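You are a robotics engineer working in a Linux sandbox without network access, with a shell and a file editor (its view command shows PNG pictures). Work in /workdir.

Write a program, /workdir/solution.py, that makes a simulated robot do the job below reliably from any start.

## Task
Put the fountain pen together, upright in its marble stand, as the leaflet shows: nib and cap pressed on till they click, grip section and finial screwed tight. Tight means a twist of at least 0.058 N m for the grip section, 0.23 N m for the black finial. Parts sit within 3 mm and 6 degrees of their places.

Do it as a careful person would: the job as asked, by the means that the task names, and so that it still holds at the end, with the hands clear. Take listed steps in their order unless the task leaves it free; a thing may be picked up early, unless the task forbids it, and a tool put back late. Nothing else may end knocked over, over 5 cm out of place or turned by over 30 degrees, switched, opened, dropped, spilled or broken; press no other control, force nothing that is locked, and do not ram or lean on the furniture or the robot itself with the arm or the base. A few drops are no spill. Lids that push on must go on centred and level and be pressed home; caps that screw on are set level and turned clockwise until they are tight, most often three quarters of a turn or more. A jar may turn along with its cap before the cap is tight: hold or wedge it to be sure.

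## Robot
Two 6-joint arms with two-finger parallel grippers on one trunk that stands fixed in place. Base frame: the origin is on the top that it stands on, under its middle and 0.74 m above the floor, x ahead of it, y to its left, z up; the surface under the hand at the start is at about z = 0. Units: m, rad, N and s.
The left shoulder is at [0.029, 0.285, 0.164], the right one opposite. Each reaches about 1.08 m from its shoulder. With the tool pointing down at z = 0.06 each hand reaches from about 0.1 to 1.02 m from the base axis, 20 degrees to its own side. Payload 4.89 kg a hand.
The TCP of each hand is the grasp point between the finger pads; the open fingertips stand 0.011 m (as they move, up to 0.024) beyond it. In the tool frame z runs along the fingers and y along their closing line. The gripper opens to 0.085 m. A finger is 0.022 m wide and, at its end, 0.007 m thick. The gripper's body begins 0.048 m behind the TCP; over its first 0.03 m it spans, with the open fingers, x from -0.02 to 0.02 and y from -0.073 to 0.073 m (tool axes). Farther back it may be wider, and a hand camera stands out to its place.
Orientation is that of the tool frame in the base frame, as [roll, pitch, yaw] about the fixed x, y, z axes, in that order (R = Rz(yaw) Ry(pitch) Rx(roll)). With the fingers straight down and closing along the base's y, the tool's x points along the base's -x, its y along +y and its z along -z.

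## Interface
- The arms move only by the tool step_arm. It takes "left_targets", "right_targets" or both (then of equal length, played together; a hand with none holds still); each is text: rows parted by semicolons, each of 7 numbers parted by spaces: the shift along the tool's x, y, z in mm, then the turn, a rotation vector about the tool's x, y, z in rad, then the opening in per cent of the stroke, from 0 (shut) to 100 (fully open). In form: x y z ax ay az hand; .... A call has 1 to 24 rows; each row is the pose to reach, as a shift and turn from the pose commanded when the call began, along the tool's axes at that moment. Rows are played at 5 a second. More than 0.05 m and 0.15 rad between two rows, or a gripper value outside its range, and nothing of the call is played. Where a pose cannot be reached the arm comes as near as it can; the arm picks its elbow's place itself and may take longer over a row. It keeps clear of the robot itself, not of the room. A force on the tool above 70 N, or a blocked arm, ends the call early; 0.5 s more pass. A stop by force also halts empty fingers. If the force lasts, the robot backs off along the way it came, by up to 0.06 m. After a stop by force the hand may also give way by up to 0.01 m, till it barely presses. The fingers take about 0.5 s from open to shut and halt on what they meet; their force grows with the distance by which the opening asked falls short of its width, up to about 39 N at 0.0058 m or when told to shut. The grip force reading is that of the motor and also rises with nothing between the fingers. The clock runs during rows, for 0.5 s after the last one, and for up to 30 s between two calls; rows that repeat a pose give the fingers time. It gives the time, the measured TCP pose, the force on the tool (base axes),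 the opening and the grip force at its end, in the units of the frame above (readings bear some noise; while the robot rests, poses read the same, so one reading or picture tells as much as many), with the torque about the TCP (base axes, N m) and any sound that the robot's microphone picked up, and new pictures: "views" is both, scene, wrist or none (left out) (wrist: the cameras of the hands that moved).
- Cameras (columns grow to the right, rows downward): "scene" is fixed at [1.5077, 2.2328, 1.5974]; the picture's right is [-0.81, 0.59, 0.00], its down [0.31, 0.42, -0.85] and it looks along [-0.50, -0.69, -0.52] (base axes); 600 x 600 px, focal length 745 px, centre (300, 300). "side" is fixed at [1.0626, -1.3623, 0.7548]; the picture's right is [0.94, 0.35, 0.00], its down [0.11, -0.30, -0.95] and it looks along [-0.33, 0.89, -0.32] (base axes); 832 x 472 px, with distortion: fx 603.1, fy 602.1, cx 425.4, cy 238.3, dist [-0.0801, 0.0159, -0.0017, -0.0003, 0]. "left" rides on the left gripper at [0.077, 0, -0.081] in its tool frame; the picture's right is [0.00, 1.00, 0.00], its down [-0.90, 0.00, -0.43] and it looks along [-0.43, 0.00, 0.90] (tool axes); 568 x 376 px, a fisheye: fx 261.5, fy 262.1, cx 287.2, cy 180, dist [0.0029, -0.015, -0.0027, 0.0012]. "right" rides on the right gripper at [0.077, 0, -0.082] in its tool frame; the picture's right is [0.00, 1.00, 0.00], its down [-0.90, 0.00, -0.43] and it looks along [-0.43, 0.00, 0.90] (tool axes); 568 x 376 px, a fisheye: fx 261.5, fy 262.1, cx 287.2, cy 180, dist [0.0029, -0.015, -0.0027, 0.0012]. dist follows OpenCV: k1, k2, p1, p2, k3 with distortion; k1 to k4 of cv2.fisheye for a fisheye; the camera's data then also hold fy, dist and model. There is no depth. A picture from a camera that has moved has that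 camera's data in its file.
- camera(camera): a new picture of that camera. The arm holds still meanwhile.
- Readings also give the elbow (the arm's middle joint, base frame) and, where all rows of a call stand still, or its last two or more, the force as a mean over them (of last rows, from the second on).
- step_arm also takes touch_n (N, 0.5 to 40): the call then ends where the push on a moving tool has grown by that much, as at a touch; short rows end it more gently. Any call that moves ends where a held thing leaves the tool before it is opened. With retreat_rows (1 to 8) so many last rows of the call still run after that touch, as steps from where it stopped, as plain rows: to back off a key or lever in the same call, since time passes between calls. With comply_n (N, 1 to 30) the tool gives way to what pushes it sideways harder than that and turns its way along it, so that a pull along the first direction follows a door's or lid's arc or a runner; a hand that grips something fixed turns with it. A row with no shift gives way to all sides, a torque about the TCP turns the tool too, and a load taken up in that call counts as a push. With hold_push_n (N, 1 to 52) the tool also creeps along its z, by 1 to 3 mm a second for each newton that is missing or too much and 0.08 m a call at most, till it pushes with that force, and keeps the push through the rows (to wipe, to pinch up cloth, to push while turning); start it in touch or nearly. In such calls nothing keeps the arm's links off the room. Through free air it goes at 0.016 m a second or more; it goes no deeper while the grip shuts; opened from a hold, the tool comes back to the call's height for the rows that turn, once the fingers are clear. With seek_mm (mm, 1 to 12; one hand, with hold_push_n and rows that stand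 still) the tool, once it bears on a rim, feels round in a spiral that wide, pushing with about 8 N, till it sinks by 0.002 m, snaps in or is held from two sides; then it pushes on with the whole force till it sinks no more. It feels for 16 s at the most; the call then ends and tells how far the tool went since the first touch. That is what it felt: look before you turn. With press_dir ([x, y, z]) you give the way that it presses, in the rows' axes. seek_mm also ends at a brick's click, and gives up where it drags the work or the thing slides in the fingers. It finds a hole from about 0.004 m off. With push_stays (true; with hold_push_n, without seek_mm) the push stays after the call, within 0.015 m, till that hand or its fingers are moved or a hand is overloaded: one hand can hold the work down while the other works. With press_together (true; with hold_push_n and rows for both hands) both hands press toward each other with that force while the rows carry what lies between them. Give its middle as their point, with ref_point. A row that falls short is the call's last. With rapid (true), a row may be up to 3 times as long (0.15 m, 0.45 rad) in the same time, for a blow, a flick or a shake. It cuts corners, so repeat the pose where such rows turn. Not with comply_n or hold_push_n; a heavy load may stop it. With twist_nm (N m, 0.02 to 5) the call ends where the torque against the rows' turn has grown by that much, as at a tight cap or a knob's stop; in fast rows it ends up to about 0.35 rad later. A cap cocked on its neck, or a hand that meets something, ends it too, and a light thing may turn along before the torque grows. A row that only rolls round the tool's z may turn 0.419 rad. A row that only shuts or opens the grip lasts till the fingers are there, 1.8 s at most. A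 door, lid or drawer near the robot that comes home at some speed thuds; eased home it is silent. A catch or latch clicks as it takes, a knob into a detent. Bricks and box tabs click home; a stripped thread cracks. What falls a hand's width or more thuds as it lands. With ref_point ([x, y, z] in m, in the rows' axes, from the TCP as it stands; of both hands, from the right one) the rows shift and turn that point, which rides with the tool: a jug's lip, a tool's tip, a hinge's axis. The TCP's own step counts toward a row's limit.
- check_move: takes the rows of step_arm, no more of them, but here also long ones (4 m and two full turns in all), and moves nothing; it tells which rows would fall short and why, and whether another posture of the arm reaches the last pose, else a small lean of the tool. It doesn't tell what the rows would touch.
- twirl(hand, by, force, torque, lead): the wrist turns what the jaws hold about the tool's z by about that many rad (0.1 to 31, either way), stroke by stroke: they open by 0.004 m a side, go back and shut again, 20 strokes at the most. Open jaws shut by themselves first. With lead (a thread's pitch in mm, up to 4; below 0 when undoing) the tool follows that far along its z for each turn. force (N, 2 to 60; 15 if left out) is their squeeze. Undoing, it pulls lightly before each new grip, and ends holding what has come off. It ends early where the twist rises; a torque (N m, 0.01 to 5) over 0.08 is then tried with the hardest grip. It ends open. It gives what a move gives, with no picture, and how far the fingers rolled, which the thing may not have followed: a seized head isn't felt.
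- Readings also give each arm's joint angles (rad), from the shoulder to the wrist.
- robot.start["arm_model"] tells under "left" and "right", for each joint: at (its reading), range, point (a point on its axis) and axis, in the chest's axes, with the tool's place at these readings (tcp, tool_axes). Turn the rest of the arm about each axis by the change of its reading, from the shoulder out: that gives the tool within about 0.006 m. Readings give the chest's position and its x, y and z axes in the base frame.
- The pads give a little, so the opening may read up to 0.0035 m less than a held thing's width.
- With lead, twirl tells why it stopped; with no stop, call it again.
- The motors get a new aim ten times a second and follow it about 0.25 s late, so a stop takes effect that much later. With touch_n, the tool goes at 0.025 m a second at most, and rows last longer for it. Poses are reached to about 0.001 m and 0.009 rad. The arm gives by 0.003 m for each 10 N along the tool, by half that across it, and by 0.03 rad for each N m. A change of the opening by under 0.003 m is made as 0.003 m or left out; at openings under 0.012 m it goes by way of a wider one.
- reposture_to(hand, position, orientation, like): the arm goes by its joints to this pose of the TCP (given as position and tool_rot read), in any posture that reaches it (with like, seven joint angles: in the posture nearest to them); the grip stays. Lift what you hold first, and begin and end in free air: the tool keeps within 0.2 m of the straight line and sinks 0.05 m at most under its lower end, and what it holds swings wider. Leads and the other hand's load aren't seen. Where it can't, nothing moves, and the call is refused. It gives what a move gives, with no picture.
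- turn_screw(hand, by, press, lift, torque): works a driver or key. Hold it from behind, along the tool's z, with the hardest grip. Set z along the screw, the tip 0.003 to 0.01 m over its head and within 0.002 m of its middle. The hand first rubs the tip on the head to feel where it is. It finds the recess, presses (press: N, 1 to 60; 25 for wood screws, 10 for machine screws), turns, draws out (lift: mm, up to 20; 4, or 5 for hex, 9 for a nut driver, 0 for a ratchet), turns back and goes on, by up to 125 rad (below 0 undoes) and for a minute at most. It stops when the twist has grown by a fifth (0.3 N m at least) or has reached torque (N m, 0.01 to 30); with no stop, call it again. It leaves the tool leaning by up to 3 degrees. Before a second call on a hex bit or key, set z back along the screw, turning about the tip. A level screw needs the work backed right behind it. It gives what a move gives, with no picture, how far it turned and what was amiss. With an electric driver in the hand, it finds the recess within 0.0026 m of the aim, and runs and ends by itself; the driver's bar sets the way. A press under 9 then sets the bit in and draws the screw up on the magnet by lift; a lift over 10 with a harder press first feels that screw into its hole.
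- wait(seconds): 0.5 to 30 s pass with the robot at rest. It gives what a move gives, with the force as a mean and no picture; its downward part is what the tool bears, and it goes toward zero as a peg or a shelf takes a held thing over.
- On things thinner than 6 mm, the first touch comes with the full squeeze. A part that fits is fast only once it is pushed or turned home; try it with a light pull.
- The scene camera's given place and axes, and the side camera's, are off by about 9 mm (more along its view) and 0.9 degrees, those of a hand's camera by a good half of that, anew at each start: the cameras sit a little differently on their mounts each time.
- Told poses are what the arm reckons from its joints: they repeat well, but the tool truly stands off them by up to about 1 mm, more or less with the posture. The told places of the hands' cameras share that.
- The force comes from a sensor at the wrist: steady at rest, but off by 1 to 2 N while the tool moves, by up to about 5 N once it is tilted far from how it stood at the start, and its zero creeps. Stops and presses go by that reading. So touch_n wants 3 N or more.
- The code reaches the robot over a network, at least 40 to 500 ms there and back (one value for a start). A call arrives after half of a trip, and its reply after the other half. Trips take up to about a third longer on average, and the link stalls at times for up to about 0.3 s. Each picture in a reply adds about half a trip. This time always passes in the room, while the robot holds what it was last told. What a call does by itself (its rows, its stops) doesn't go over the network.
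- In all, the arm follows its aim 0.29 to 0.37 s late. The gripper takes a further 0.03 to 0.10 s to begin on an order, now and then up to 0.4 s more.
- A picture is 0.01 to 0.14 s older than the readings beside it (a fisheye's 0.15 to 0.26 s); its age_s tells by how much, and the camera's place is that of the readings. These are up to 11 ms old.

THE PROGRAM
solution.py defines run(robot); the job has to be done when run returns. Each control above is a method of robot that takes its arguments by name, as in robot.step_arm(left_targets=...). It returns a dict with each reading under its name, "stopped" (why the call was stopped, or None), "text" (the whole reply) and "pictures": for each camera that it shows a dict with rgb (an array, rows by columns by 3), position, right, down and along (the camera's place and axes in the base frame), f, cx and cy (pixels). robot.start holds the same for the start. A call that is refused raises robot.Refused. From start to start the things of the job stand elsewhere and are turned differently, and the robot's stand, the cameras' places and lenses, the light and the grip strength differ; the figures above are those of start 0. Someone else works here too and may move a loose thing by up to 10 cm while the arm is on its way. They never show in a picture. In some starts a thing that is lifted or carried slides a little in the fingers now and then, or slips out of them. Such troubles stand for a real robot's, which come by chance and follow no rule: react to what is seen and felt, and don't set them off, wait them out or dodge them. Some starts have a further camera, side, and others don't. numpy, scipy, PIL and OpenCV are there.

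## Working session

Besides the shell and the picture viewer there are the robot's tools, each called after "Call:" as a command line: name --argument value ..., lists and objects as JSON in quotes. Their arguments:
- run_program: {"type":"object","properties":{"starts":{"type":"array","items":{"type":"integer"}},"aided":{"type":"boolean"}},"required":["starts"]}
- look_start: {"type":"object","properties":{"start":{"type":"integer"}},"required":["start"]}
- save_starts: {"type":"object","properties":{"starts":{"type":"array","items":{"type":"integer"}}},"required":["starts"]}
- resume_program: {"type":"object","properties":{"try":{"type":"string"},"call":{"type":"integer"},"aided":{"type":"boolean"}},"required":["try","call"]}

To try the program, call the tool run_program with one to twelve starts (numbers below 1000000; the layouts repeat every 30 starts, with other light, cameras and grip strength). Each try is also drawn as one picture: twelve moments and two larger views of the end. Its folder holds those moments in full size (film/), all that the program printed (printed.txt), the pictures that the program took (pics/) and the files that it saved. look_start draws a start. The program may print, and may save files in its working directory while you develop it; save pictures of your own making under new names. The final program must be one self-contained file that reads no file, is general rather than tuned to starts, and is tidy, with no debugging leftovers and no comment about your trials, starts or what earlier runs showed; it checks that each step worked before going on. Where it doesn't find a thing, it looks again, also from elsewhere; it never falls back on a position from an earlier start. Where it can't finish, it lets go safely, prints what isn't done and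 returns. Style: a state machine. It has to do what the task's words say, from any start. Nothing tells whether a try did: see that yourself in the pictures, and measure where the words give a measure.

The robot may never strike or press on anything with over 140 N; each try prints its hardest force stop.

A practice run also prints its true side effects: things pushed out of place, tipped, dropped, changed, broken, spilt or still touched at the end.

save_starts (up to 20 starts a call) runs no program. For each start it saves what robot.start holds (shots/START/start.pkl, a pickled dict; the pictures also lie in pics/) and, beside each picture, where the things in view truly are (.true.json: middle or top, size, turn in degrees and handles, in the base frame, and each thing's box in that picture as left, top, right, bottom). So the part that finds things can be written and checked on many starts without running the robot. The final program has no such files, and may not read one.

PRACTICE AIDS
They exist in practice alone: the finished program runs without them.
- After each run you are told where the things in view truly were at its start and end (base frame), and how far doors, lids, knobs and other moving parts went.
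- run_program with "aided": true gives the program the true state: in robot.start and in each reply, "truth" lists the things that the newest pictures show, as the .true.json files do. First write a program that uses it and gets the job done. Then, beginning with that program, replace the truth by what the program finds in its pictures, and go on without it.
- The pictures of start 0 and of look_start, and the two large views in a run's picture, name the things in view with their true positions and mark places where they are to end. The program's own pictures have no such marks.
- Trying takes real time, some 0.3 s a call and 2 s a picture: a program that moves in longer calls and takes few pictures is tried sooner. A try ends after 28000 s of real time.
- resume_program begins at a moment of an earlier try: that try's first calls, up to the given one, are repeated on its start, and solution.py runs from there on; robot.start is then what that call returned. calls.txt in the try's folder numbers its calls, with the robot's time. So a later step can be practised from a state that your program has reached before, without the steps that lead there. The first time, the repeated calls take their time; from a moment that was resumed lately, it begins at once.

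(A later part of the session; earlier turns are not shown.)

```bash
cd /workdir; cat src/s85_work.py src/s75_pen.py src/s20_things.py
```

```text
# ---------------------------------------------------------------------------
# What the hands do
# ---------------------------------------------------------------------------

EMPTY = 0.002           # jaws that are shut to less than this hold nothing
LIKELY, SURE = 0.3, 0.45    # merits of a sighting
GLIMPSED, SEEN, WELL_SEEN = 0.3, 0.41, 0.6  # shares of a part's edges that a fit has found


def rolling(degrees, pace, sink=0.0):
    count = min(int(abs(degrees) / pace) + 1, 22)
    return [pose(share * sink * EZ) @ turn(EZ, share * degrees) for share in np.arange(1, count + 1) / count]


class Worker:
    def __init__(self, robot):
        self.rig, self.scene = Rig(robot), Scene()
        self.mover = Mover(self.rig, self.scene)
        self.planner = Planner(self.mover)

    # Looking

    def look(self, hand):
        return self.rig.look(hand, mat_points(self.scene.board))

    def view_of(self, point, distances, liking):
        """A picture of a place on the board from above, or None."""
        marks = ring_marks(pose(point), 0.012, 0.004)
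        bodies = self.scene.bodies(without=self.scene.loose)
        for hand in HANDS if point[1] > 0 else HANDS[::-1]:
            places = self.planner.lookouts(hand, marks, bodies, None, (58, 70), distances, liking)
            if any(self.mover.go(hand, T, STROKE) for T in itertools.islice(places, 5)):
                return self.look(hand)
        return None

    def post(self, worker, tools, width, marks, liking):
        """Post the other hand where it sees some marks on the pen, clear of a hand that works in some poses.

        Gives whether there is such a place; if not, that hand is parked."""
        hand, swept = OTHER[worker], self.mover.swept(worker, tools + [self.rig.tool(worker)], width + GAPE)
        places = self.planner.lookouts(hand, marks, [(hand_shape(width), tools[0])], swept, (12, 22, 35, 48), (0.11, 0.13, 0.16, 0.2, 0.25), liking)
        posted = any(self.mover.try_go(hand, T, STROKE) for T in itertools.islice(places, 12))
        if not posted:
            self.mover.park(hand)
        return posted

    def surround(self, part, azimuth):
        """Post both hands where they see a part on the pen, looking about along an azimuth."""
        marks = ring_marks(self.scene.stand @ self.scene.pen[part], part.width / 2, part.length - 0.006, part.length + 0.002)
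        for hand in HANDS:
            toward = heading(azimuth + 45 * SIDE[hand])
            self.post(hand, [self.rig.tool(hand)], self.rig.width(hand), marks, lambda along: 1.2 + along @ toward)

    def best_fit(self, views, hand, part, guesses, enough):
        """Fit the pen with a part that is on it or held over it, from the best of some guesses.

        A held part counts as having slid from the first guess only if another one fits clearly better."""
        unsure, fits = part if part in self.scene.pen else None, []
        for index, guess in enumerate(guesses):
            for spans in ((4, 3, 2.5, 2, 2), (10, 7, 5, 3.5, 2.5, 2, 2)):
                fit = PenFit(self.rig, self.scene, views, hand, unsure, guess, spans)
                fits.append((np.prod(fit.support_of(part)) * fit.support()[0] * (0.87 if index and not unsure else 1), fit))
            _, best = max(fits, key=lambda item: item[0])
            if best.support_of(part)[0] > enough:
                break
        return best

    def fit_pen(self, hand, part, guesses, enough=WELL_SEEN, eyes=HANDS):
        """Look with the cameras of some hands, and make that fit."""
        fit = self.best_fit([self.look(eye) for eye in eyes], hand, part, guesses, enough)
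        if fit.stand_missing():
            raise Moved("the stand is not where it was")
        self.scene.stand = fit.level_stand()
        return fit

    # Taking and letting go

    def holding(self, hand):
        return self.rig.width(hand) > EMPTY

    def grip(self, hand, width):
        """Shut the jaws on something of a known width; if they meet none, they open and draw back."""
        opening = self.rig.opening[hand]
        self.rig.jaws(hand, 0)
        found = self.rig.width(hand)
        if not max(width - 0.0035, EMPTY) < found < width + 0.002:
            self.let_go(hand, opening)
            raise Trouble(f"the {hand} jaws shut to {found / MM:.1f} mm, not {width / MM:.1f}")

    def let_go(self, hand, opening, by=HOVER):
        self.rig.jaws(hand, opening)
        self.rig.shift(hand, -by * self.rig.tool(hand)[:3, 2])

    def reach(self, hand, tool, exactly=False):
        """Go along the fingers to a pose, gently at the end."""
        rig, start = self.rig, self.rig.tool(hand)
        *aside, distance = (inv(start) @ tool)[:3, 3]
        if np.hypot(*aside) > 0.015 or distance > 0.1:
            raise Trouble(f"the {hand} hand is not in line with its grasp")
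        stopped = rig.slide(hand, backed(tool, distance - 0.005))
        if exactly:
            rig.settle(hand, backed(tool, distance - 0.005), np.zeros(3), -tool[:3, 2])
        stopped = stopped or rig.shift(hand, (inv(rig.tool(hand)) @ tool)[2, 3] * tool[:3, 2], 0.004, touch_n=5)
        short = (inv(rig.tool(hand)) @ tool)[2, 3]
        if stopped:
            rig.shift(hand, -(0.0008 if short < 0.0015 else distance - short) * tool[:3, 2])
        if stopped and short >= 0.0015:
            raise Trouble(f"the {hand} hand met something {short / MM:.0f} mm short of its grasp")

    def take(self, part, grasp):
        """From above a loose part: see that it is still there, grasp it and lift it."""
        rig, scene, hand = self.rig, self.scene, grasp.hand
        hold = inv(grasp.tool) @ scene.loose[part]
        others = scene.bodies([part]) + [(SHEET, scene.board)]
        P, fit = refine(part, scene.loose[part], [self.look(hand)], others, level=True)
        if fit.support()[0] < GLIMPSED and len(fit.owner) > 20:
            raise Trouble(f"the {part.name} is not where it was")
        scene.loose[part] = P
        self.reach(hand, P @ inv(hold))
        self.grip(hand, grasp.width)
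        scene.held[hand] = part, hold
        del scene.loose[part]
        scene.untouched.discard(part)
        self.carefully(hand, rig.shift(hand, 0.04 * EZ))

    def on_pen(self, hand):
        """The pose, from the stand, of what a hand holds, if that is about in line with the pen; else None."""
        T = inv(self.scene.stand) @ self.rig.tool(hand) @ self.scene.held[hand][1]
        return T if np.hypot(*T[:2, 3]) < 0.03 else None

    def draw_up(self, hand):
        """Lift what a hand holds straight off the pen."""
        T = self.on_pen(hand)
        lacking = 0 if T is None else top_station(self.scene.held[hand][0]) - T[2, 3]
        if lacking > 0.004:
            self.carefully(hand, self.rig.shift(hand, lacking * EZ))

    def push(self, part, shove):
        """From above, put shut fingers beside a loose part and push it along."""
        rig, hand = self.rig, shove.hand
        self.reach(hand, shove.tool, exactly=True)
        rig.shift(hand, shove.travel, 0.004, touch_n=5)
        rig.shift(hand, -0.003 * unit(shove.travel))
        rig.shift(hand, -HOVER * shove.tool[:3, 2])
        rig.jaws(hand, GAPE)
        self.scene.loose[part] = shove.outcome

    def carefully(self, hand, stopped):
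        if stopped or not self.holding(hand):
            raise Trouble(f"the {hand} hand's load: {stopped or 'gone'}")

    def set_down(self, hand, P):
        """From above, lower what a hand holds to a pose on the mat, and leave it there."""
        rig, (part, hold) = self.rig, self.scene.held[hand]
        rig.shift(hand, (P[2, 3] - (rig.tool(hand) @ hold)[2, 3]) * EZ, 0.003, touch_n=4)
        del self.scene.held[hand]
        self.scene.loose[part] = P
        self.let_go(hand, rig.width(hand) + GAPE)

    def keep_still(self, hand, H, base, top):
        """From its standoff, grip a part of the pen from the side; H is that pose from the pen's axis."""
        self.reach(hand, self.fit_pen(hand, top, [self.scene.pen[top]]).axis @ H, exactly=True)
        self.grip(hand, base.width)
        self.scene.keeper = hand

    def free_hands(self):
        """Let go of the pen."""
        self.scene.keeper = None
        for hand in HANDS:
            if hand not in self.scene.held and self.rig.opening[hand] == 0:
                self.let_go(hand, self.rig.width(hand) + 2 * GAPE, STANDOFF)

    # Work on the pen from above

    def overlook(self, hand, azimuth):
        """Bring a hand's camera right over the pen, if it gets there."""
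        eye = self.scene.on_axis(self.scene.pen_top() + 0.06)
        return any(self.mover.go(hand, eye @ aimed(azimuth + aside, 0) @ pose(-MOUNT[:3, 3])) for aside in (0, 40, -40, 80, -80))

    def headroom(self, part):
        """How far a hand has to rise from its grip on a part of the pen to be clear above it all."""
        return self.scene.pen_top() - self.scene.pen[part][2, 3] - part.lows[0] + 0.015

    def over(self, part, azimuth):
        """The pose in which a hand waits over a part of the pen, and the one in which it grips it."""
        tool = self.scene.stand @ from_above(part, self.scene.pen[part][2, 3], azimuth)
        return backed(tool, self.headroom(part)), tool

    def hover(self, hand, part, azimuth):
        if not any(go(hand, self.over(part, azimuth)[0], part.width + GAPE) for go in (self.mover.try_go, self.mover.go)):
            raise Trouble(f"the {hand} hand finds no way to the {part.name}")

    def seize(self, hand, part, azimuth, axis):
        """From over it, grip a part of the pen on the axis that a fit has given."""
        self.reach(hand, axis @ from_above(part, self.scene.pen[part][2, 3], azimuth), exactly=True)
        self.grip(hand, part.width)

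    def take_hold(self, hand, part, azimuth):
        """Come over a part of the pen, look at it and grip it."""
        self.hover(hand, part, azimuth)
        self.seize(hand, part, azimuth, self.fit_pen(hand, part, [self.scene.pen[part]]).axis)

    def release(self, hand, part):
        self.let_go(hand, part.width + GAPE, self.headroom(part))

    def roll(self, hand, degrees, pace, sink=0.0, lift=0.0, **options):
        """Turn a hand clockwise by so many degrees a row, sinking along or lifted meanwhile.

        Gives how far it went, and whether it was stopped."""
        before, rows = self.rig.tool(hand), rolling(degrees, pace, sink)
        if lift:
            rows = [backed(row, lift) for row in [pose()] + rows] + rows[-1:]
        stopped = self.rig.rows(hand, rows, **options)
        return spin_of(inv(before) @ self.rig.tool(hand)), stopped not in (None, SHORT)

    def stroke(self, hand, part, degrees, pace, twist):
        """One stroke of screwing, from a grip to a new one; gives the same as roll."""
        done, stopped = self.roll(hand, degrees, pace, PITCH * degrees / 360, twist_nm=twist)
        back = rolling(-done, 23)
        rows = [pose()] + back + back[-1:] * 3
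        self.rig.rows(hand, rows, [part.width + GAPE] * (len(rows) - 1) + [0])
        return done, stopped


class PenFit(Fit):
    """Fits the pen in its stand, and what a hand holds over it, to pictures taken at one moment.

    The given hand's told pose counts as exact, so stand, axis and hold are as that hand has to take
    them.  pen holds the parts' poses from the axis.  unsure is a part on the pen whose height,
    lean and turn are to be found out; guess is its pose, or the held part's, to start from."""

    def __init__(self, rig, scene, views, hand, unsure, guess, spans):
        self.scene, self.tool, self.views = scene, rig.tool(hand), views
        self.load, self.first_hold = scene.held.get(hand, (None, None))
        self.first_pen = dict(scene.pen)
        if unsure is None:
            self.first_hold = guess
        else:
            self.first_pen[unsure] = guess
        sigmas = [[0.0012] * 3 + [0.002, 0.002, 0.005], [0.0003] * 2 + [0.0001, 0.012, 0.012, 1e-6]]
        sigmas.append([0.003, 0.0003, 0.003, 0.015, 0.06, 0.015] if self.load else [1e-6] * 6)
        for part in scene.pen:
            play = 0.0004 if part in (CARTRIDGE, BAND, CLIP) else 0.0001
            sigmas.append([0.001, 0.001, 0.004, 0.04, 0.04, 0.3 if part.front else 1e-6] if part is unsure
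                          else [play, play, 0.0002, 1e-6, 1e-6, 0.05 if part.front else 1e-6])
        sigmas += [[0.0003] * 3 + [0.002] * 3 if view.hand == hand else [0.0012] * 3 + [0.003] * 3 for view in views]
        self.rest = [(SHEET, scene.board)] + scene.pegs() + scene.lying_about()
        super().__init__(views, self.arrange, np.ravel(sigmas), spans)
        self.arrange(self.x)

    def arrange(self, x):
        x = x.reshape(-1, 6)
        self.stand = self.scene.stand @ nudge(x[0])
        self.axis = self.stand @ about(SOCKET.middle, x[1])
        self.pen = {part: T @ nudge(six) for (part, T), six in zip(self.first_pen.items(), x[3:])}
        fitted = [(part.shape, self.axis @ T) for part, T in self.pen.items()]
        if self.load:
            self.hold = about(apply(self.first_hold, self.load.zone.mean() * EZ), x[2]) @ self.first_hold
            fitted.append((self.load.shape, self.tool @ self.hold))
        fitted += [(shape, self.stand @ T) for shape, T in STAND]
        return [(view.T @ nudge(six), fitted, self.rest + view.hands()) for view, six in zip(self.views, x[3 + len(self.pen):])]

    def level_stand(self):
        """The stand's pose, kept flat on the mat."""
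        return self.scene.stand @ nudge(self.x[:6] * [1, 1, 0, 0, 0, 1])

    def support_of(self, part):
        share, count = self.support([*self.pen, self.load].index(part))
        return min(share, count / 20), count

    def mouth_is_filled(self):
        """Whether the barrel's mouth is pale with the cartridge's neck, whose edges hardly show against the mat."""
        points = apply(self.axis, grid((-MM, 0, MM), (-MM, 0, MM), [BARREL.seat + BARREL.length + 0.5 * MM]))
        pale = []
        for view, (camera, _, _) in zip(self.views, self.arrange(self.x)):
            rays, pixels = points - camera[:3, 3], view.pixel(apply(inv(camera), points))
            free = view.shows(pixels) & np.isinf(trace(view.hands(), camera[:3, 3], unit(rays))[0])
            if free.all() and angle(rays[0], -EZ) < 65 and np.linalg.norm(rays[0]) < 0.3:
                pale.append(np.median(view.sample(pixels[None])[0], axis=0).min() > 0.28)
        return bool(pale) and all(pale)

    def stand_missing(self):
        """Whether the stand should show well in the pictures, and doesn't."""
        own = self.owner >= len(self.pen) + bool(self.load)
        return own.sum() > 100 and self.agrees[own].mean() < 0.2


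# ---------------------------------------------------------------------------
# The things.  Parts have z along the pen, from their lower end.  The board's
# frame lies on the mat under the stand's socket, with x toward its front.
# ---------------------------------------------------------------------------

def turned(*steps, bore=0.0, floor=0.0):
    """A profile from (radius, top, material) steps; a bore goes down to a floor, or through."""
    profile, z = [(bore if floor == 0 else 0, 0, steps[0][2])], 0
    for r, top, material in steps:
        profile += [(r, z, material), (r, top, material)]
        z = top
    profile.append((bore, z, material))
    if bore:
        profile += [(bore, floor, material), (0, floor, material)] if floor else [(bore, 0, material)]
    return [point for point, following in zip(profile, profile[1:] + [()]) if point[:2] != following[:2]]


def peg(x, y, *steps):
    return Shape(turned(*[(*step, WOOD)[:3] for step in steps])), pose([x * MM, y * MM, 0])


def squashed(profile, scale, offset, shell=False):
    """A turned profile, flattened along x and set off the axis."""
    T = pose([offset * MM, 0, 0])
    T[0, 0] = scale
    return Shape(profile, shell=shell), T


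MAT_TOP = 0.009
SHEET = Shape(boxes=[(-170, 190, -380, 380, -9, 0, MAT)])
MARBLE = Shape(boxes=[(-39.5, 39.5, -49.45, 49.45, 0, 22, WHITE)])
SOCKET = Shape([(11.9, 22, GOLD), (11.9, 51.8, GOLD), (8.4, 51.8, GOLD), (8.4, 26, GOLD), (0, 26, GOLD)])
PEGS = [peg(90, -120, (16, 25)), peg(90, -200, (11.6, 26)), peg(-10, -120, (8.5, 11.8), (8.4, 12, DIM), (5.5, 18, DIM)),
        peg(-10, -200, (11, 3), (3.5, 9)), peg(-10, 120, (6.9, 45), (2, 50)), peg(-10, 200, (6.9, 7), (2.5, 14)),
        peg(90, 120, (11, 3), (4.8, 15)), peg(90, 200, (13, 3), (6.7, 23))]
STAND = [(SOCKET, pose()), (MARBLE, pose())]
MAT_BOX = pose([0.01, 0, -0.05]), (0.18, 0.38, 0.05)
# What the arms keep clear of besides: the top, the leaflet, its prop and the counter (pose, half sizes, margin).
SURROUNDINGS = [(pose([0, 0, -0.05 - MAT_TOP]), (0.8, 1.2, 0.05), 0.0),
                (pose([-0.168, 0, -MAT_TOP]) @ turn(EY, -30) @ pose([0, 0, 0.153]), (0.002, 0.21, 0.153), 0.002),
                (pose([-0.3625, 0, -MAT_TOP]) @ turn(EY, 15) @ pose([0.01, 0, 0.12]), (0.01, 0.125, 0.12), -0.005),
                (pose([-0.4, 0.93, 0.1]), (0.6, 0.3, 0.11), 0.015)]


@dataclasses.dataclass(eq=False)
class Part:
    """A part of the pen.  Lengths are given in millimetres; heights on the pen count from the mat."""

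    name: str
    shape: Shape
    width: float            # between the jaws
    zone: tuple             # the stretch of its length that the pads may bear on
    lows: tuple             # the heights from which the pads may cover it; the first is for a hand from above
    leans: tuple            # angles between its axis and a tool that is to put it on
    entry: float            # the height of its foot where it first may touch the pen
    caught: float           # the height of its foot below which it can't fall off the pen any more
    release: float          # the height of its foot where the hand lets go, if it doesn't touch sooner
    seat: float             # the height of its foot in its place
    rests: list             # the ways in which it can lie about
    slants: tuple = ()      # further ways, across the mat's edge or against something
    holder: tuple = None    # where it stands at first, if it has such a place
    waists: tuple = ()      # the heights on the pen at which a hand can hold it from the side
    front: bool = False     # whether its x has to face the front
    pushes: tuple = ()      # for a click fit: the forces to try, one after the other
    thread: float = 0.0     # for a screw fit: the length of the thread,
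    torques: tuple = ()     # and the twists to try for, down to the least that will do

    def __post_init__(self):
        for length in ("width", "zone", "lows", "entry", "caught", "release", "seat", "waists", "thread"):
            setattr(self, length, MM * np.array(getattr(self, length)))
        self.holder = None if self.holder is None else pose(np.array(self.holder) * MM)
        self.length, self.balls, self.skin = self.shape.bounds[1, 2], self.shape.balls(), self.shape.skin()

    def middle(self, T):
        return apply(T, self.shape.middle)

    def end_for_end(self, T):
        return T @ inverted(self.length / MM)


def lying(radius, roll=0.0, rise=0.0):
    return pose([0, 0, radius * MM * np.cos(np.radians(rise))]) @ turn(EY, 90 - rise) @ turn(EZ, roll)


def inverted(length):
    return pose([0, 0, length * MM]) @ turn(EY, 180)


BARREL = Part(
    "barrel", Shape([(0, 0, TEAL), (7.3, 0, TEAL), (7.7, 1, TEAL), (7.7, 65.6, TEAL), (6.05, 65.6, GOLD),
                     (6.05, 77, GOLD), (5, 79, GOLD), (4.4, 79, GOLD), (4.4, 12, GOLD), (0, 12, GOLD)]),
    width=15.6, zone=(30, 65), lows=(48, 40), leans=(0, 15, 30, 45, 60, 75),
    entry=52, caught=42, release=25.5, seat=26,
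    rests=[lying(7.8), pose()], holder=(90, -120, 4), waists=(73,))
CARTRIDGE = Part(
    "ink cartridge", Shape([(0, 0, BLUE), (3.45, 0, BLUE), (3.45, 65.3, WHITE), (2.4, 68, WHITE), (2.4, 73, WHITE),
                            (0, 73, WHITE)]),
    width=7, zone=(30, 65), lows=(57,), leans=(0, 15, 30, 45, 60, 90),
    entry=105, caught=90, release=54, seat=38,
    rests=[lying(3.5), pose()], holder=(90, -200, 4))
BAND = Part(
    "gold band", Shape(turned((9.55, 6, GOLD), bore=6.8)),
    width=19.4, zone=(0, 6), lows=(1.5, 0, -2), leans=(0, 15, 30, 45, 60),
    entry=111, caught=101, release=93.5, seat=92,
    rests=[pose(), lying(9.7)], holder=(-10, -120, 12))
GRIP = Part(
    "grip section", Shape([(0, 0, BLACK), (7.45, 0, BLACK), (7.4, 8, BLACK), (6.95, 15, BLACK), (6.5, 22, BLACK),
                           (7.4, 26.7, BLACK), (7.1, 28, BLACK), (0, 28, BLACK)]),
    width=14.8, zone=(0, 12), lows=(4, 1), leans=(0, 45, 60, 75, 90),
    entry=111, caught=104, release=101.3, seat=98,
    rests=[lying(7.4), pose(), inverted(28)], thread=4, torques=(0.21, 0.16, 0.1))
NIB = Part(
    "gold nib", Shape([(0, 0, BLACK), (2.2, 0, BLACK), (2.8, 1, BLACK), (2.8, 9, BLACK), (4.9, 9, BLACK),
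                       (4.9, 17.8, BLACK), (0, 17.8, BLACK)],
                      extras=[squashed([(3.45, 17.8, GOLD), (4.15, 25.8, GOLD), (2.05, 33, GOLD), (0.2, 38.7, GOLD)],
                                       0.83, 0.55, shell=True),
                              squashed([(2.8, 17.8, BLACK), (1.7, 31, BLACK), (0, 31, BLACK)], 1.0, -0.4)]),
    width=9.8, zone=(9, 17.8), lows=(12, 9.5), leans=(0, 45, 55, 90),
    entry=126, caught=124.3, release=121.8, seat=117,
    rests=[lying(4.8, roll) for roll in (103, -103, 0, 180)], front=True, pushes=(13, 20, 28))
CAP = Part(
    "cap", Shape([(0, 0, TEAL), (9.5, 0, TEAL), (9.5, 63.7, TEAL), (2.9, 63.7, GOLD), (2.9, 74.5, GOLD),
                  (2.2, 76, GOLD), (0, 76, GOLD)]),
    width=19, zone=(10, 63), lows=(40, 25), leans=(0, 45, 60, 75, 90),
    entry=128, caught=112, release=98.5, seat=98,
    rests=[lying(9.5), pose()], waists=(116, 110), pushes=(22, 32, 44))
CLIP = Part(
    "pocket clip", Shape(turned((9.6, 4.7, GOLD), bore=3.8),
                         boxes=[(9, 12.8, -2.4, 2.4, 1, 3.8, GOLD), (11.8, 12.9, -2.4, 2.4, -35, 1, GOLD),
                                (10.9, 13, -2.5, 2.5, -40, -35, GOLD)]),
    width=19.2, zone=(0, 4.7), lows=(1.2, -1.5), leans=(0, 45, 55, 70, 90),
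    entry=174, caught=170.5, release=167, seat=162,
    rests=[lying(9.6, 51), lying(9.6, -51), lying(9.6, 115, 17), lying(9.6, -115, 17), lying(9.6, 180, 27),
           inverted(4.7)],
    slants=[lying(9.6, side * roll, rise) for side in (1, -1) for roll, rise in ((55, 13), (85, -5), (110, 28), (135, 8), (165, 38))],
    front=True)
FINIAL = Part(
    "black finial", Shape([(0, 0, BLACK), (8.9, 0, BLACK), (8.9, 10.5, BLACK), (7.8, 13.4, BLACK),
                           (5.4, 16.2, BLACK), (2.5, 17.7, BLACK), (0, 18, BLACK)]),
    width=17.8, zone=(0, 10.5), lows=(3, 0), leans=(0, 15, 30, 45, 60, 75, 90),
    entry=174, caught=175, release=172.4, seat=166.8,
    rests=[pose(), lying(8.9), inverted(18)], thread=6, torques=(0.33, 0.28, 0.25))
PARTS = [BARREL, CARTRIDGE, BAND, GRIP, NIB, CAP, CLIP, FINIAL]
# While a part is screwed on, the other hand holds this part.
COUNTERHOLD = {GRIP: BARREL, FINIAL: CAP}
PITCH = 1 * MM
```

```bash
cd /workdir; ls runs/067_start197; ls runs/067_start197/pics | wc -l; sed -n 1,3p runs/067_start197/calls.txt | cut -c1-400; sed -n 92,130p runs/067_start197/calls.txt | cut -c1-200; cat runs/067_start197/pics/098*.json; cat src/s50_rig.py; cat dev/job.py
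```

```text
calls.txt
film
film.png
pics
printed.txt
solution.py
394
1 4.1 s step_arm
2 4.5 s camera
3 9.0 s step_arm
92 251.8 s camera
93 257.8 s step_arm
94 259.7 s step_arm
95 260.2 s camera
96 265.3 s step_arm
97 265.7 s camera
98 272.3 s step_arm
99 275.5 s step_arm
100 275.9 s camera
101 282.1 s step_arm
102 284.3 s step_arm
103 284.7 s camera
104 290.5 s step_arm
105 292.0 s step_arm
106 292.4 s camera
107 295.6 s step_arm
108 296.3 s camera
109 302.4 s step_arm
110 304.7 s step_arm
111 305.1 s camera
112 310.8 s step_arm
113 312.1 s step_arm
114 312.6 s camera
115 315.3 s step_arm
116 315.7 s camera
117 320.8 s step_arm
118 321.2 s camera
119 326.8 s step_arm
120 327.2 s camera
121 331.8 s step_arm
122 332.1 s camera
123 337.9 s step_arm
124 343.3 s step_arm
125 344.8 s step_arm
126 345.1 s camera
127 351.4 s step_arm
128 352.7 s step_arm
129 353.1 s camera
130 360.5 s step_arm
{"position": [0.5043, -0.0129, 0.2573], "right": [0.8678, -0.4969, -0.0061], "down": [-0.3808, -0.6728, 0.6344], "along": [-0.3193, -0.5482, -0.773], "f": 261.5, "cx": 287.2, "cy": 180.0, "fy": 262.1, "dist": [0.0029, -0.015, -0.0027, 0.0012], "model": "fisheye", "age_s": 0.228}

# ---------------------------------------------------------------------------
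# The robot: readings, rows and pictures
# ---------------------------------------------------------------------------

STROKE = 0.085
SHORT = "the arm fell short"
MOUNT = pose([0.077, 0, -0.081], axes([-0.4307, 0, 0.9025], EY))


class Trouble(Exception):
    """A step did not work."""


class Moved(Trouble):
    """The board or the stand is not where it was."""


class Rig:
    def __init__(self, robot):
        self.robot = robot
        self.read = dict(robot.start)
        self.arms = {hand: Arm(robot.start, hand) for hand in HANDS}
        self.offset = {hand: np.zeros(3) for hand in HANDS}
        self.mount = {hand: MOUNT for hand in HANDS}
        self.grey = {hand: None for hand in HANDS}
        self.opening = {hand: min(self.width(hand), STROKE) for hand in HANDS}
        self.heard = None       # the last sound of a click fit: "snap" as it goes home, "pop" as it comes apart

    def call(self, name, **arguments):
        try:
            reply = getattr(self.robot, name)(**arguments)
        except self.robot.Refused as refusal:
            raise Trouble(f"{name} was refused: {refusal}") from None
        self.read.update(reply)
        self.heard = [self.heard, *re.findall("snap|pop", str(reply.get("heard")))][-1]
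        return reply

    def tool(self, hand):
        R = Rotation.from_euler("xyz", self.read[hand + "_tool_rot"]).as_matrix()
        return pose(self.offset[hand] + self.read[hand + "_position"], R)

    def width(self, hand):
        return self.read[hand + "_grip_width"]

    def rows(self, hand, steps, openings=None, **options):
        """Play rows, each a pose in the tool's present frame; the jaws stay as they are, or take an opening in each.

        Like the other moves, it gives why it was stopped, or None."""
        openings = openings or [self.opening[hand]] * len(steps)
        self.opening[hand] = openings[-1]
        text = ";".join("%.2f %.2f %.2f %.4f %.4f %.4f %.1f" % (*T[:3, 3] / MM, *rotvec(T), 100 * min(opening / STROKE, 1))
                        for T, opening in zip(steps, openings))
        goal = self.tool(hand) @ steps[-1]
        stopped = self.call("step_arm", **{hand + "_targets": text}, **options)["stopped"]
        miss = inv(goal) @ self.tool(hand)
        far = np.linalg.norm(miss[:3, 3]) > 0.015 or np.linalg.norm(rotvec(miss)) > 0.15
        return stopped or (SHORT if far else None)

    def play(self, hand, poses, **options):
        """Follow poses, one to a row."""
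        for first in range(0, len(poses), 22):
            here = inv(self.tool(hand))
            if stopped := self.rows(hand, [here @ T for T in poses[first:first + 22]], **options):
                return stopped
        return None

    def slide(self, hand, goal, step=0.012, **options):
        """Go straight to a pose, by rows of a given length."""
        here = self.tool(hand)
        way = inv(here) @ goal
        count = int(max(np.linalg.norm(way[:3, 3]) / step, np.linalg.norm(rotvec(way)) / 0.1)) + 1
        return self.play(hand, [blend(here, goal, (i + 1) / count) for i in range(count)], **options)

    def shift(self, hand, by, step=0.012, **options):
        """Move by a vector from the commanded pose, so that a settled aim is kept."""
        count = int(np.linalg.norm(by) / step) + 1
        for first in range(0, count, 24):
            way = self.tool(hand)[:3, :3].T @ by / count
            if stopped := self.rows(hand, [pose(way * (i + 1)) for i in range(min(24, count - first))], **options):
                return stopped
        return None

    def settle(self, hand, goal, point, back=EZ):
        """Bring a point of the tool into line with where a goal has it.  Small steps only take along
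        with a larger one, so the tool bobs back and forth on that line meanwhile."""
        for attempt in range(12):
            self.slide(hand, shifted(goal, 0.002 * (attempt % 2) * back))
            miss = apply(self.tool(hand), point) - apply(goal, point)
            if np.linalg.norm(np.cross(miss, back)) < 0.00025 + 0.00004 * attempt:
                break

    def jaws(self, hand, opening):
        return self.rows(hand, [pose()] * 2, [opening] * 2)

    def mend_posture(self, hand, refuge):
        """If an arm has left its usual posture, take it to a pose in that posture."""
        arm = self.arms[hand]
        usual = arm.joints(self.tool(hand), strict=False)
        if usual is None or np.abs(usual - np.delete(self.read[hand + "_joint angles"], 2)).max() > 0.3:
            self.call("reposture_to", hand=hand, position=refuge[:3, 3].tolist(),
                      orientation=Rotation.from_matrix(refuge[:3, :3]).as_euler("xyz").tolist(),
                      like=np.insert(arm.joints(refuge), 2, 0).tolist())

    def look(self, hand, mat_points):
        picture = self.call("camera", camera=hand)["pictures"][hand]
        view = View(picture, hand, {h: self.tool(h) for h in HANDS}, {h: self.width(h) for h in HANDS})
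        view.T = view.tools[hand] @ self.mount[hand]
        self.grey[hand] = view.balance(mat_points, self.grey[hand])
        return view
"""dev wrapper: logging, truth, state pickles.  solution.py: exec(open(job.py)); run=make(...)"""
import sys; sys.path.insert(0,'/workdir/dev')
import build, pickle, time, glob, os, traceback, copy, io
exec(build.source())
np.set_printoptions(precision=4, suppress=True, linewidth=170)
NAMES={'barrel':'pen barrel','ink cartridge':'ink cartridge','gold band':'gold band','grip section':'grip section','gold nib':'gold nib','cap':'teal pen cap','pocket clip':'pocket clip','black finial':'black finial'}
class Pk(pickle.Pickler):
    def persistent_id(s,o):
        if isinstance(o,Part): return ('part',o.name)
        if isinstance(o,State): return ('state',o.name)
class Unpk(pickle.Unpickler):
    def persistent_load(s,i): return State[i[1]] if i[0]=='state' else next(p for p in PARTS if p.name==i[1])
SKIP=('rig','scene','mover','planner','n','log','t0','out','full','stop','truths','quiet','light','files')
def snapshot(j):
    return dict(job={k:(str(v) if isinstance(v,Exception) else v) for k,v in j.__dict__.items() if k not in SKIP and isinstance(v,(list,dict,tuple,str,int,float,np.ndarray,np.number,type(None),Exception,set))},
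        scene=dict(j.scene.__dict__),rig={k:v for k,v in j.rig.__dict__.items() if k in('offset','mount','grey','opening','heard')},n=j.n)
def dumps(o):
    f=io.BytesIO(); Pk(f).dump(o); return f.getvalue()
def loads(b): return Unpk(io.BytesIO(b)).load()
def restore(j,d):
    j.__dict__.update(d['job']); j.scene.__dict__.update(d['scene']); j.rig.__dict__.update(d['rig']); j.n=d['n']
    if j.scene.site is None: j.scene.site=j.scene.board
    j.rig.heard=[None,*re.findall('snap|pop',str(j.rig.heard))][-1]
_locate,_refine,_calibrate,_track=locate,refine,calibrate,track
def track(T,*a,**k):
    r=_track(T,*a,**k)
    if J and (r is None or r is not T): J.say('  TRACK',len(a[0]),None if r is None else ((r-T)[:2,3]*1e3).round(1))
    return r
J=None
def locate(scene,views,parts):
    r=_locate(scene,views,parts)
    if J: J.say('  seen '+', '.join('%s %.2f%s'%(p.name[-4:],m,J.err(p,T)) for p,(m,T) in r.items() if m>0.2 or p is J.part))
    return r
def calibrate(rig,scene,views):
    f=_calibrate(rig,scene,views)
    if J: J.say('  cal %.2f n%d'%(f.support()[0],len(views)),scene.board[:2,3],'off',(f.x[3:6]*1e3).round(1),(f.x[12:15]*1e3).round(1))
    return f
class Dev(Job):
    maxsearch,maxrecover=25,6
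    def __init__(s,robot,stop=None):
        global J
        super().__init__(robot); J=s; s.n=0; s.log=[]; s.out=open('log.txt','w'); s.stop=stop; s.truths={}; s.full=[]; s.light=[]; s.files=0; s.t0=time.time()
        call,look=s.rig.call,s.rig.look
        def counted(name,**k):
            s.n+=1; r=call(name,**k)
            for t in r.get('truth') or []: s.truths[t['name']]=t
            if r.get('stopped') or r.get('heard'):
                h='left' if 'left_targets' in k else 'right'
                s.say('  #%d %s %s F%s T%s w%.1f'%(s.n,(r.get('stopped') or '')[:60],r.get('heard') or '',r[h+'_contact_force'],r[h+'_wrist_torque'],r[h+'_grip_width']*1e3))
            return r
        def looked(h,pts):
            v=look(h,pts); d=dict(v.__dict__); d.update(rgb=v.rgb.astype(np.uint8),image=None,maps=None,broad=None,grey=s.rig.grey[h],tools=dict(v.tools),n=s.n,truth=s.rig.read.get('truth'),tag=s.full[-1][0],snap=dumps(snapshot(s)))
            s.log.append((v if s.full[-1][0].endswith('SURVEY') else None,d)); return v
        rows=s.rig.rows
        def rowed(*a,**k):
            r=rows(*a,**k)
            if r==SHORT:
                Q=[s.rig.arms[h].joints(s.rig.tool(h),False) for h in HANDS]; A,B=[s.mover.swept(h,[s.rig.tool(h)]) for h in HANDS]
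                D=np.linalg.norm(A[:,None,:3]-B[:,:3],axis=2)-A[:,3:]-B[:,3]; i,k=np.unravel_index(D.argmin(),D.shape)
                s.say('  #%d SHORT %s'%(s.n,a[0]),Q[0].round(2),Q[1].round(2),'pair',i,k,'%.0f'%(D.min()*1e3))
            return r
        s.rig.call,s.rig.look,s.rig.rows=counted,looked,rowed
    def say(s,*a): print(*a,file=s.out,flush=True)
    def err(s,p,T):
        t=s.truths.get(NAMES[p.name])
        return '' if t is None else '(%.0f)'%(np.linalg.norm(p.middle(T)[:2]-t['centre'][:2])*1e3)
    def fit_pen(s,hand,part,guesses,*a,**k):
        before=s.scene.stand; f=super().fit_pen(hand,part,guesses,*a,**k); held=part not in s.scene.pen
        T=inv(f.axis)@f.tool@f.hold if held else f.pen[part]; t=s.truths.get(NAMES[part.name])
        txt=''
        if held: D=inv(s.scene.held[hand][1])@f.hold; txt='dhold %s %.0f'%((D[:3,3]*1e3).round(1),angle(D[:3,2],EZ))
        s.say('  fit #%d %.2f/%d all %.2f'%(s.n,*f.support_of(part),f.support()[0]),(T[:3,3]*1e3).round(1),'tilt %.1f spin %.0f'%(angle(T[:3,2],EZ),spin_of(T)),txt,'st',((s.scene.stand-before)[:2,3]*1e3).round(1),
              '' if t is None else 'TRUE z%.0f t%s y%s'%(t['foot_top_z'][0]*1e3-9,t['tilt'],t['yaw']-90))
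        return f
    def take(s,part,g):
        s.say('  grasp %s %.1f %s open %.0f'%(g.hand,g.merit,g.style and tuple(round(float(x),4) for x in g.style),g.opening*1e3)); super().take(part,g); s.say('  w%.1f'%(s.rig.width(g.hand)*1e3))
    def step(s,state):
        name=s.todo[0].name[-4:].strip() if s.todo and s.todo[0] else ''
        s.full.append((name+' '+state.name,s.n,dumps((state,snapshot(s)))))
        if (s.stop and s.stop(s,state)) or s.visits[State.SEARCH]>s.maxsearch or s.visits[State.RECOVER]>s.maxrecover: s.say('STOP'); print('DEV STOP',s.full[-1][0]); return State.DONE
        s.say('%s %s #%d t%.0f r%.0f'%(name,state.name,s.n,s.rig.read['clock'],time.time()-s.t0))
        r=super().step(state)
        if state is State.RELOCATE: s.say('  board',s.scene.board[:2,3],'%.1f'%spin_of(s.scene.board),'stand',s.scene.stand[:2,3],'%.1f'%spin_of(s.scene.stand))
        if r in(State.RECOVER,State.RELOCATE) and state is not State.RELOCATE: s.say('  TROUBLE',s.trouble if isinstance(s.trouble,Trouble) else ''.join(traceback.format_exception(s.trouble))[-900:])
        if state is State.SURVEY:
            for v,d in s.log: d['T']=d['T'] if v is None else v.T
            s.log=[(None,d) for v,d in s.log]
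        if len(s.log)>=25: s.flush()
        return r
    def flush(s):
        for v,d in s.log: d['T']=d['T'] if v is None else v.T
        D=[d for v,d in s.log]; s.log=[]
        pickle.dump(D,open('views%02d.pkl'%s.files,'wb')); s.files+=1
        s.light+=[{k:d[k] for k in('n','tag','hand','truth')} for d in D]
    def go(s,state):
        try:
            while state is not State.DONE: state=s.step(state)
        except Exception: s.say(traceback.format_exc()); print(traceback.format_exc()[-700:])
        s.flush()
        pickle.dump(s.light,open('truths.pkl','wb'))
        pickle.dump(dict(states=s.full,start={k:s.rig.robot.start[k] for k in('arm_model','chest position')}),open('states.pkl','wb'))
        odd=collections.Counter(t for t,_,_ in s.full if t.split()[-1] in('RECOVER','SEARCH','LAY_DOWN','SHOVE','GIVE_UP'))
        print('calls',s.n,'clock %.0f real %.0f'%(s.rig.read['clock'],time.time()-s.t0),dict(odd))
def make(resume=None,stop=None,only=None,tweak=None):
    def run(robot):
        state=State.SURVEY
        if resume:
            D=pickle.load(open(sorted(glob.glob(f'/workdir/runs/{resume[0]}*/states.pkl'),key=len)[0],'rb'))
            for k,v in D['start'].items(): robot.start.setdefault(k,v)
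        j=Dev(robot,stop)
        if only:
            j.todo=[None]+only[int(os.getcwd().split('start')[-1].split('_')[0])%30]; j.stop=lambda j,state: state is State.INSERT
        if resume:
            state,d=loads([b for t,n,b in D['states'] if n==resume[1]][0]); restore(j,d)
        if tweak: state=tweak(j) or state
        j.go(state)
    return run
```

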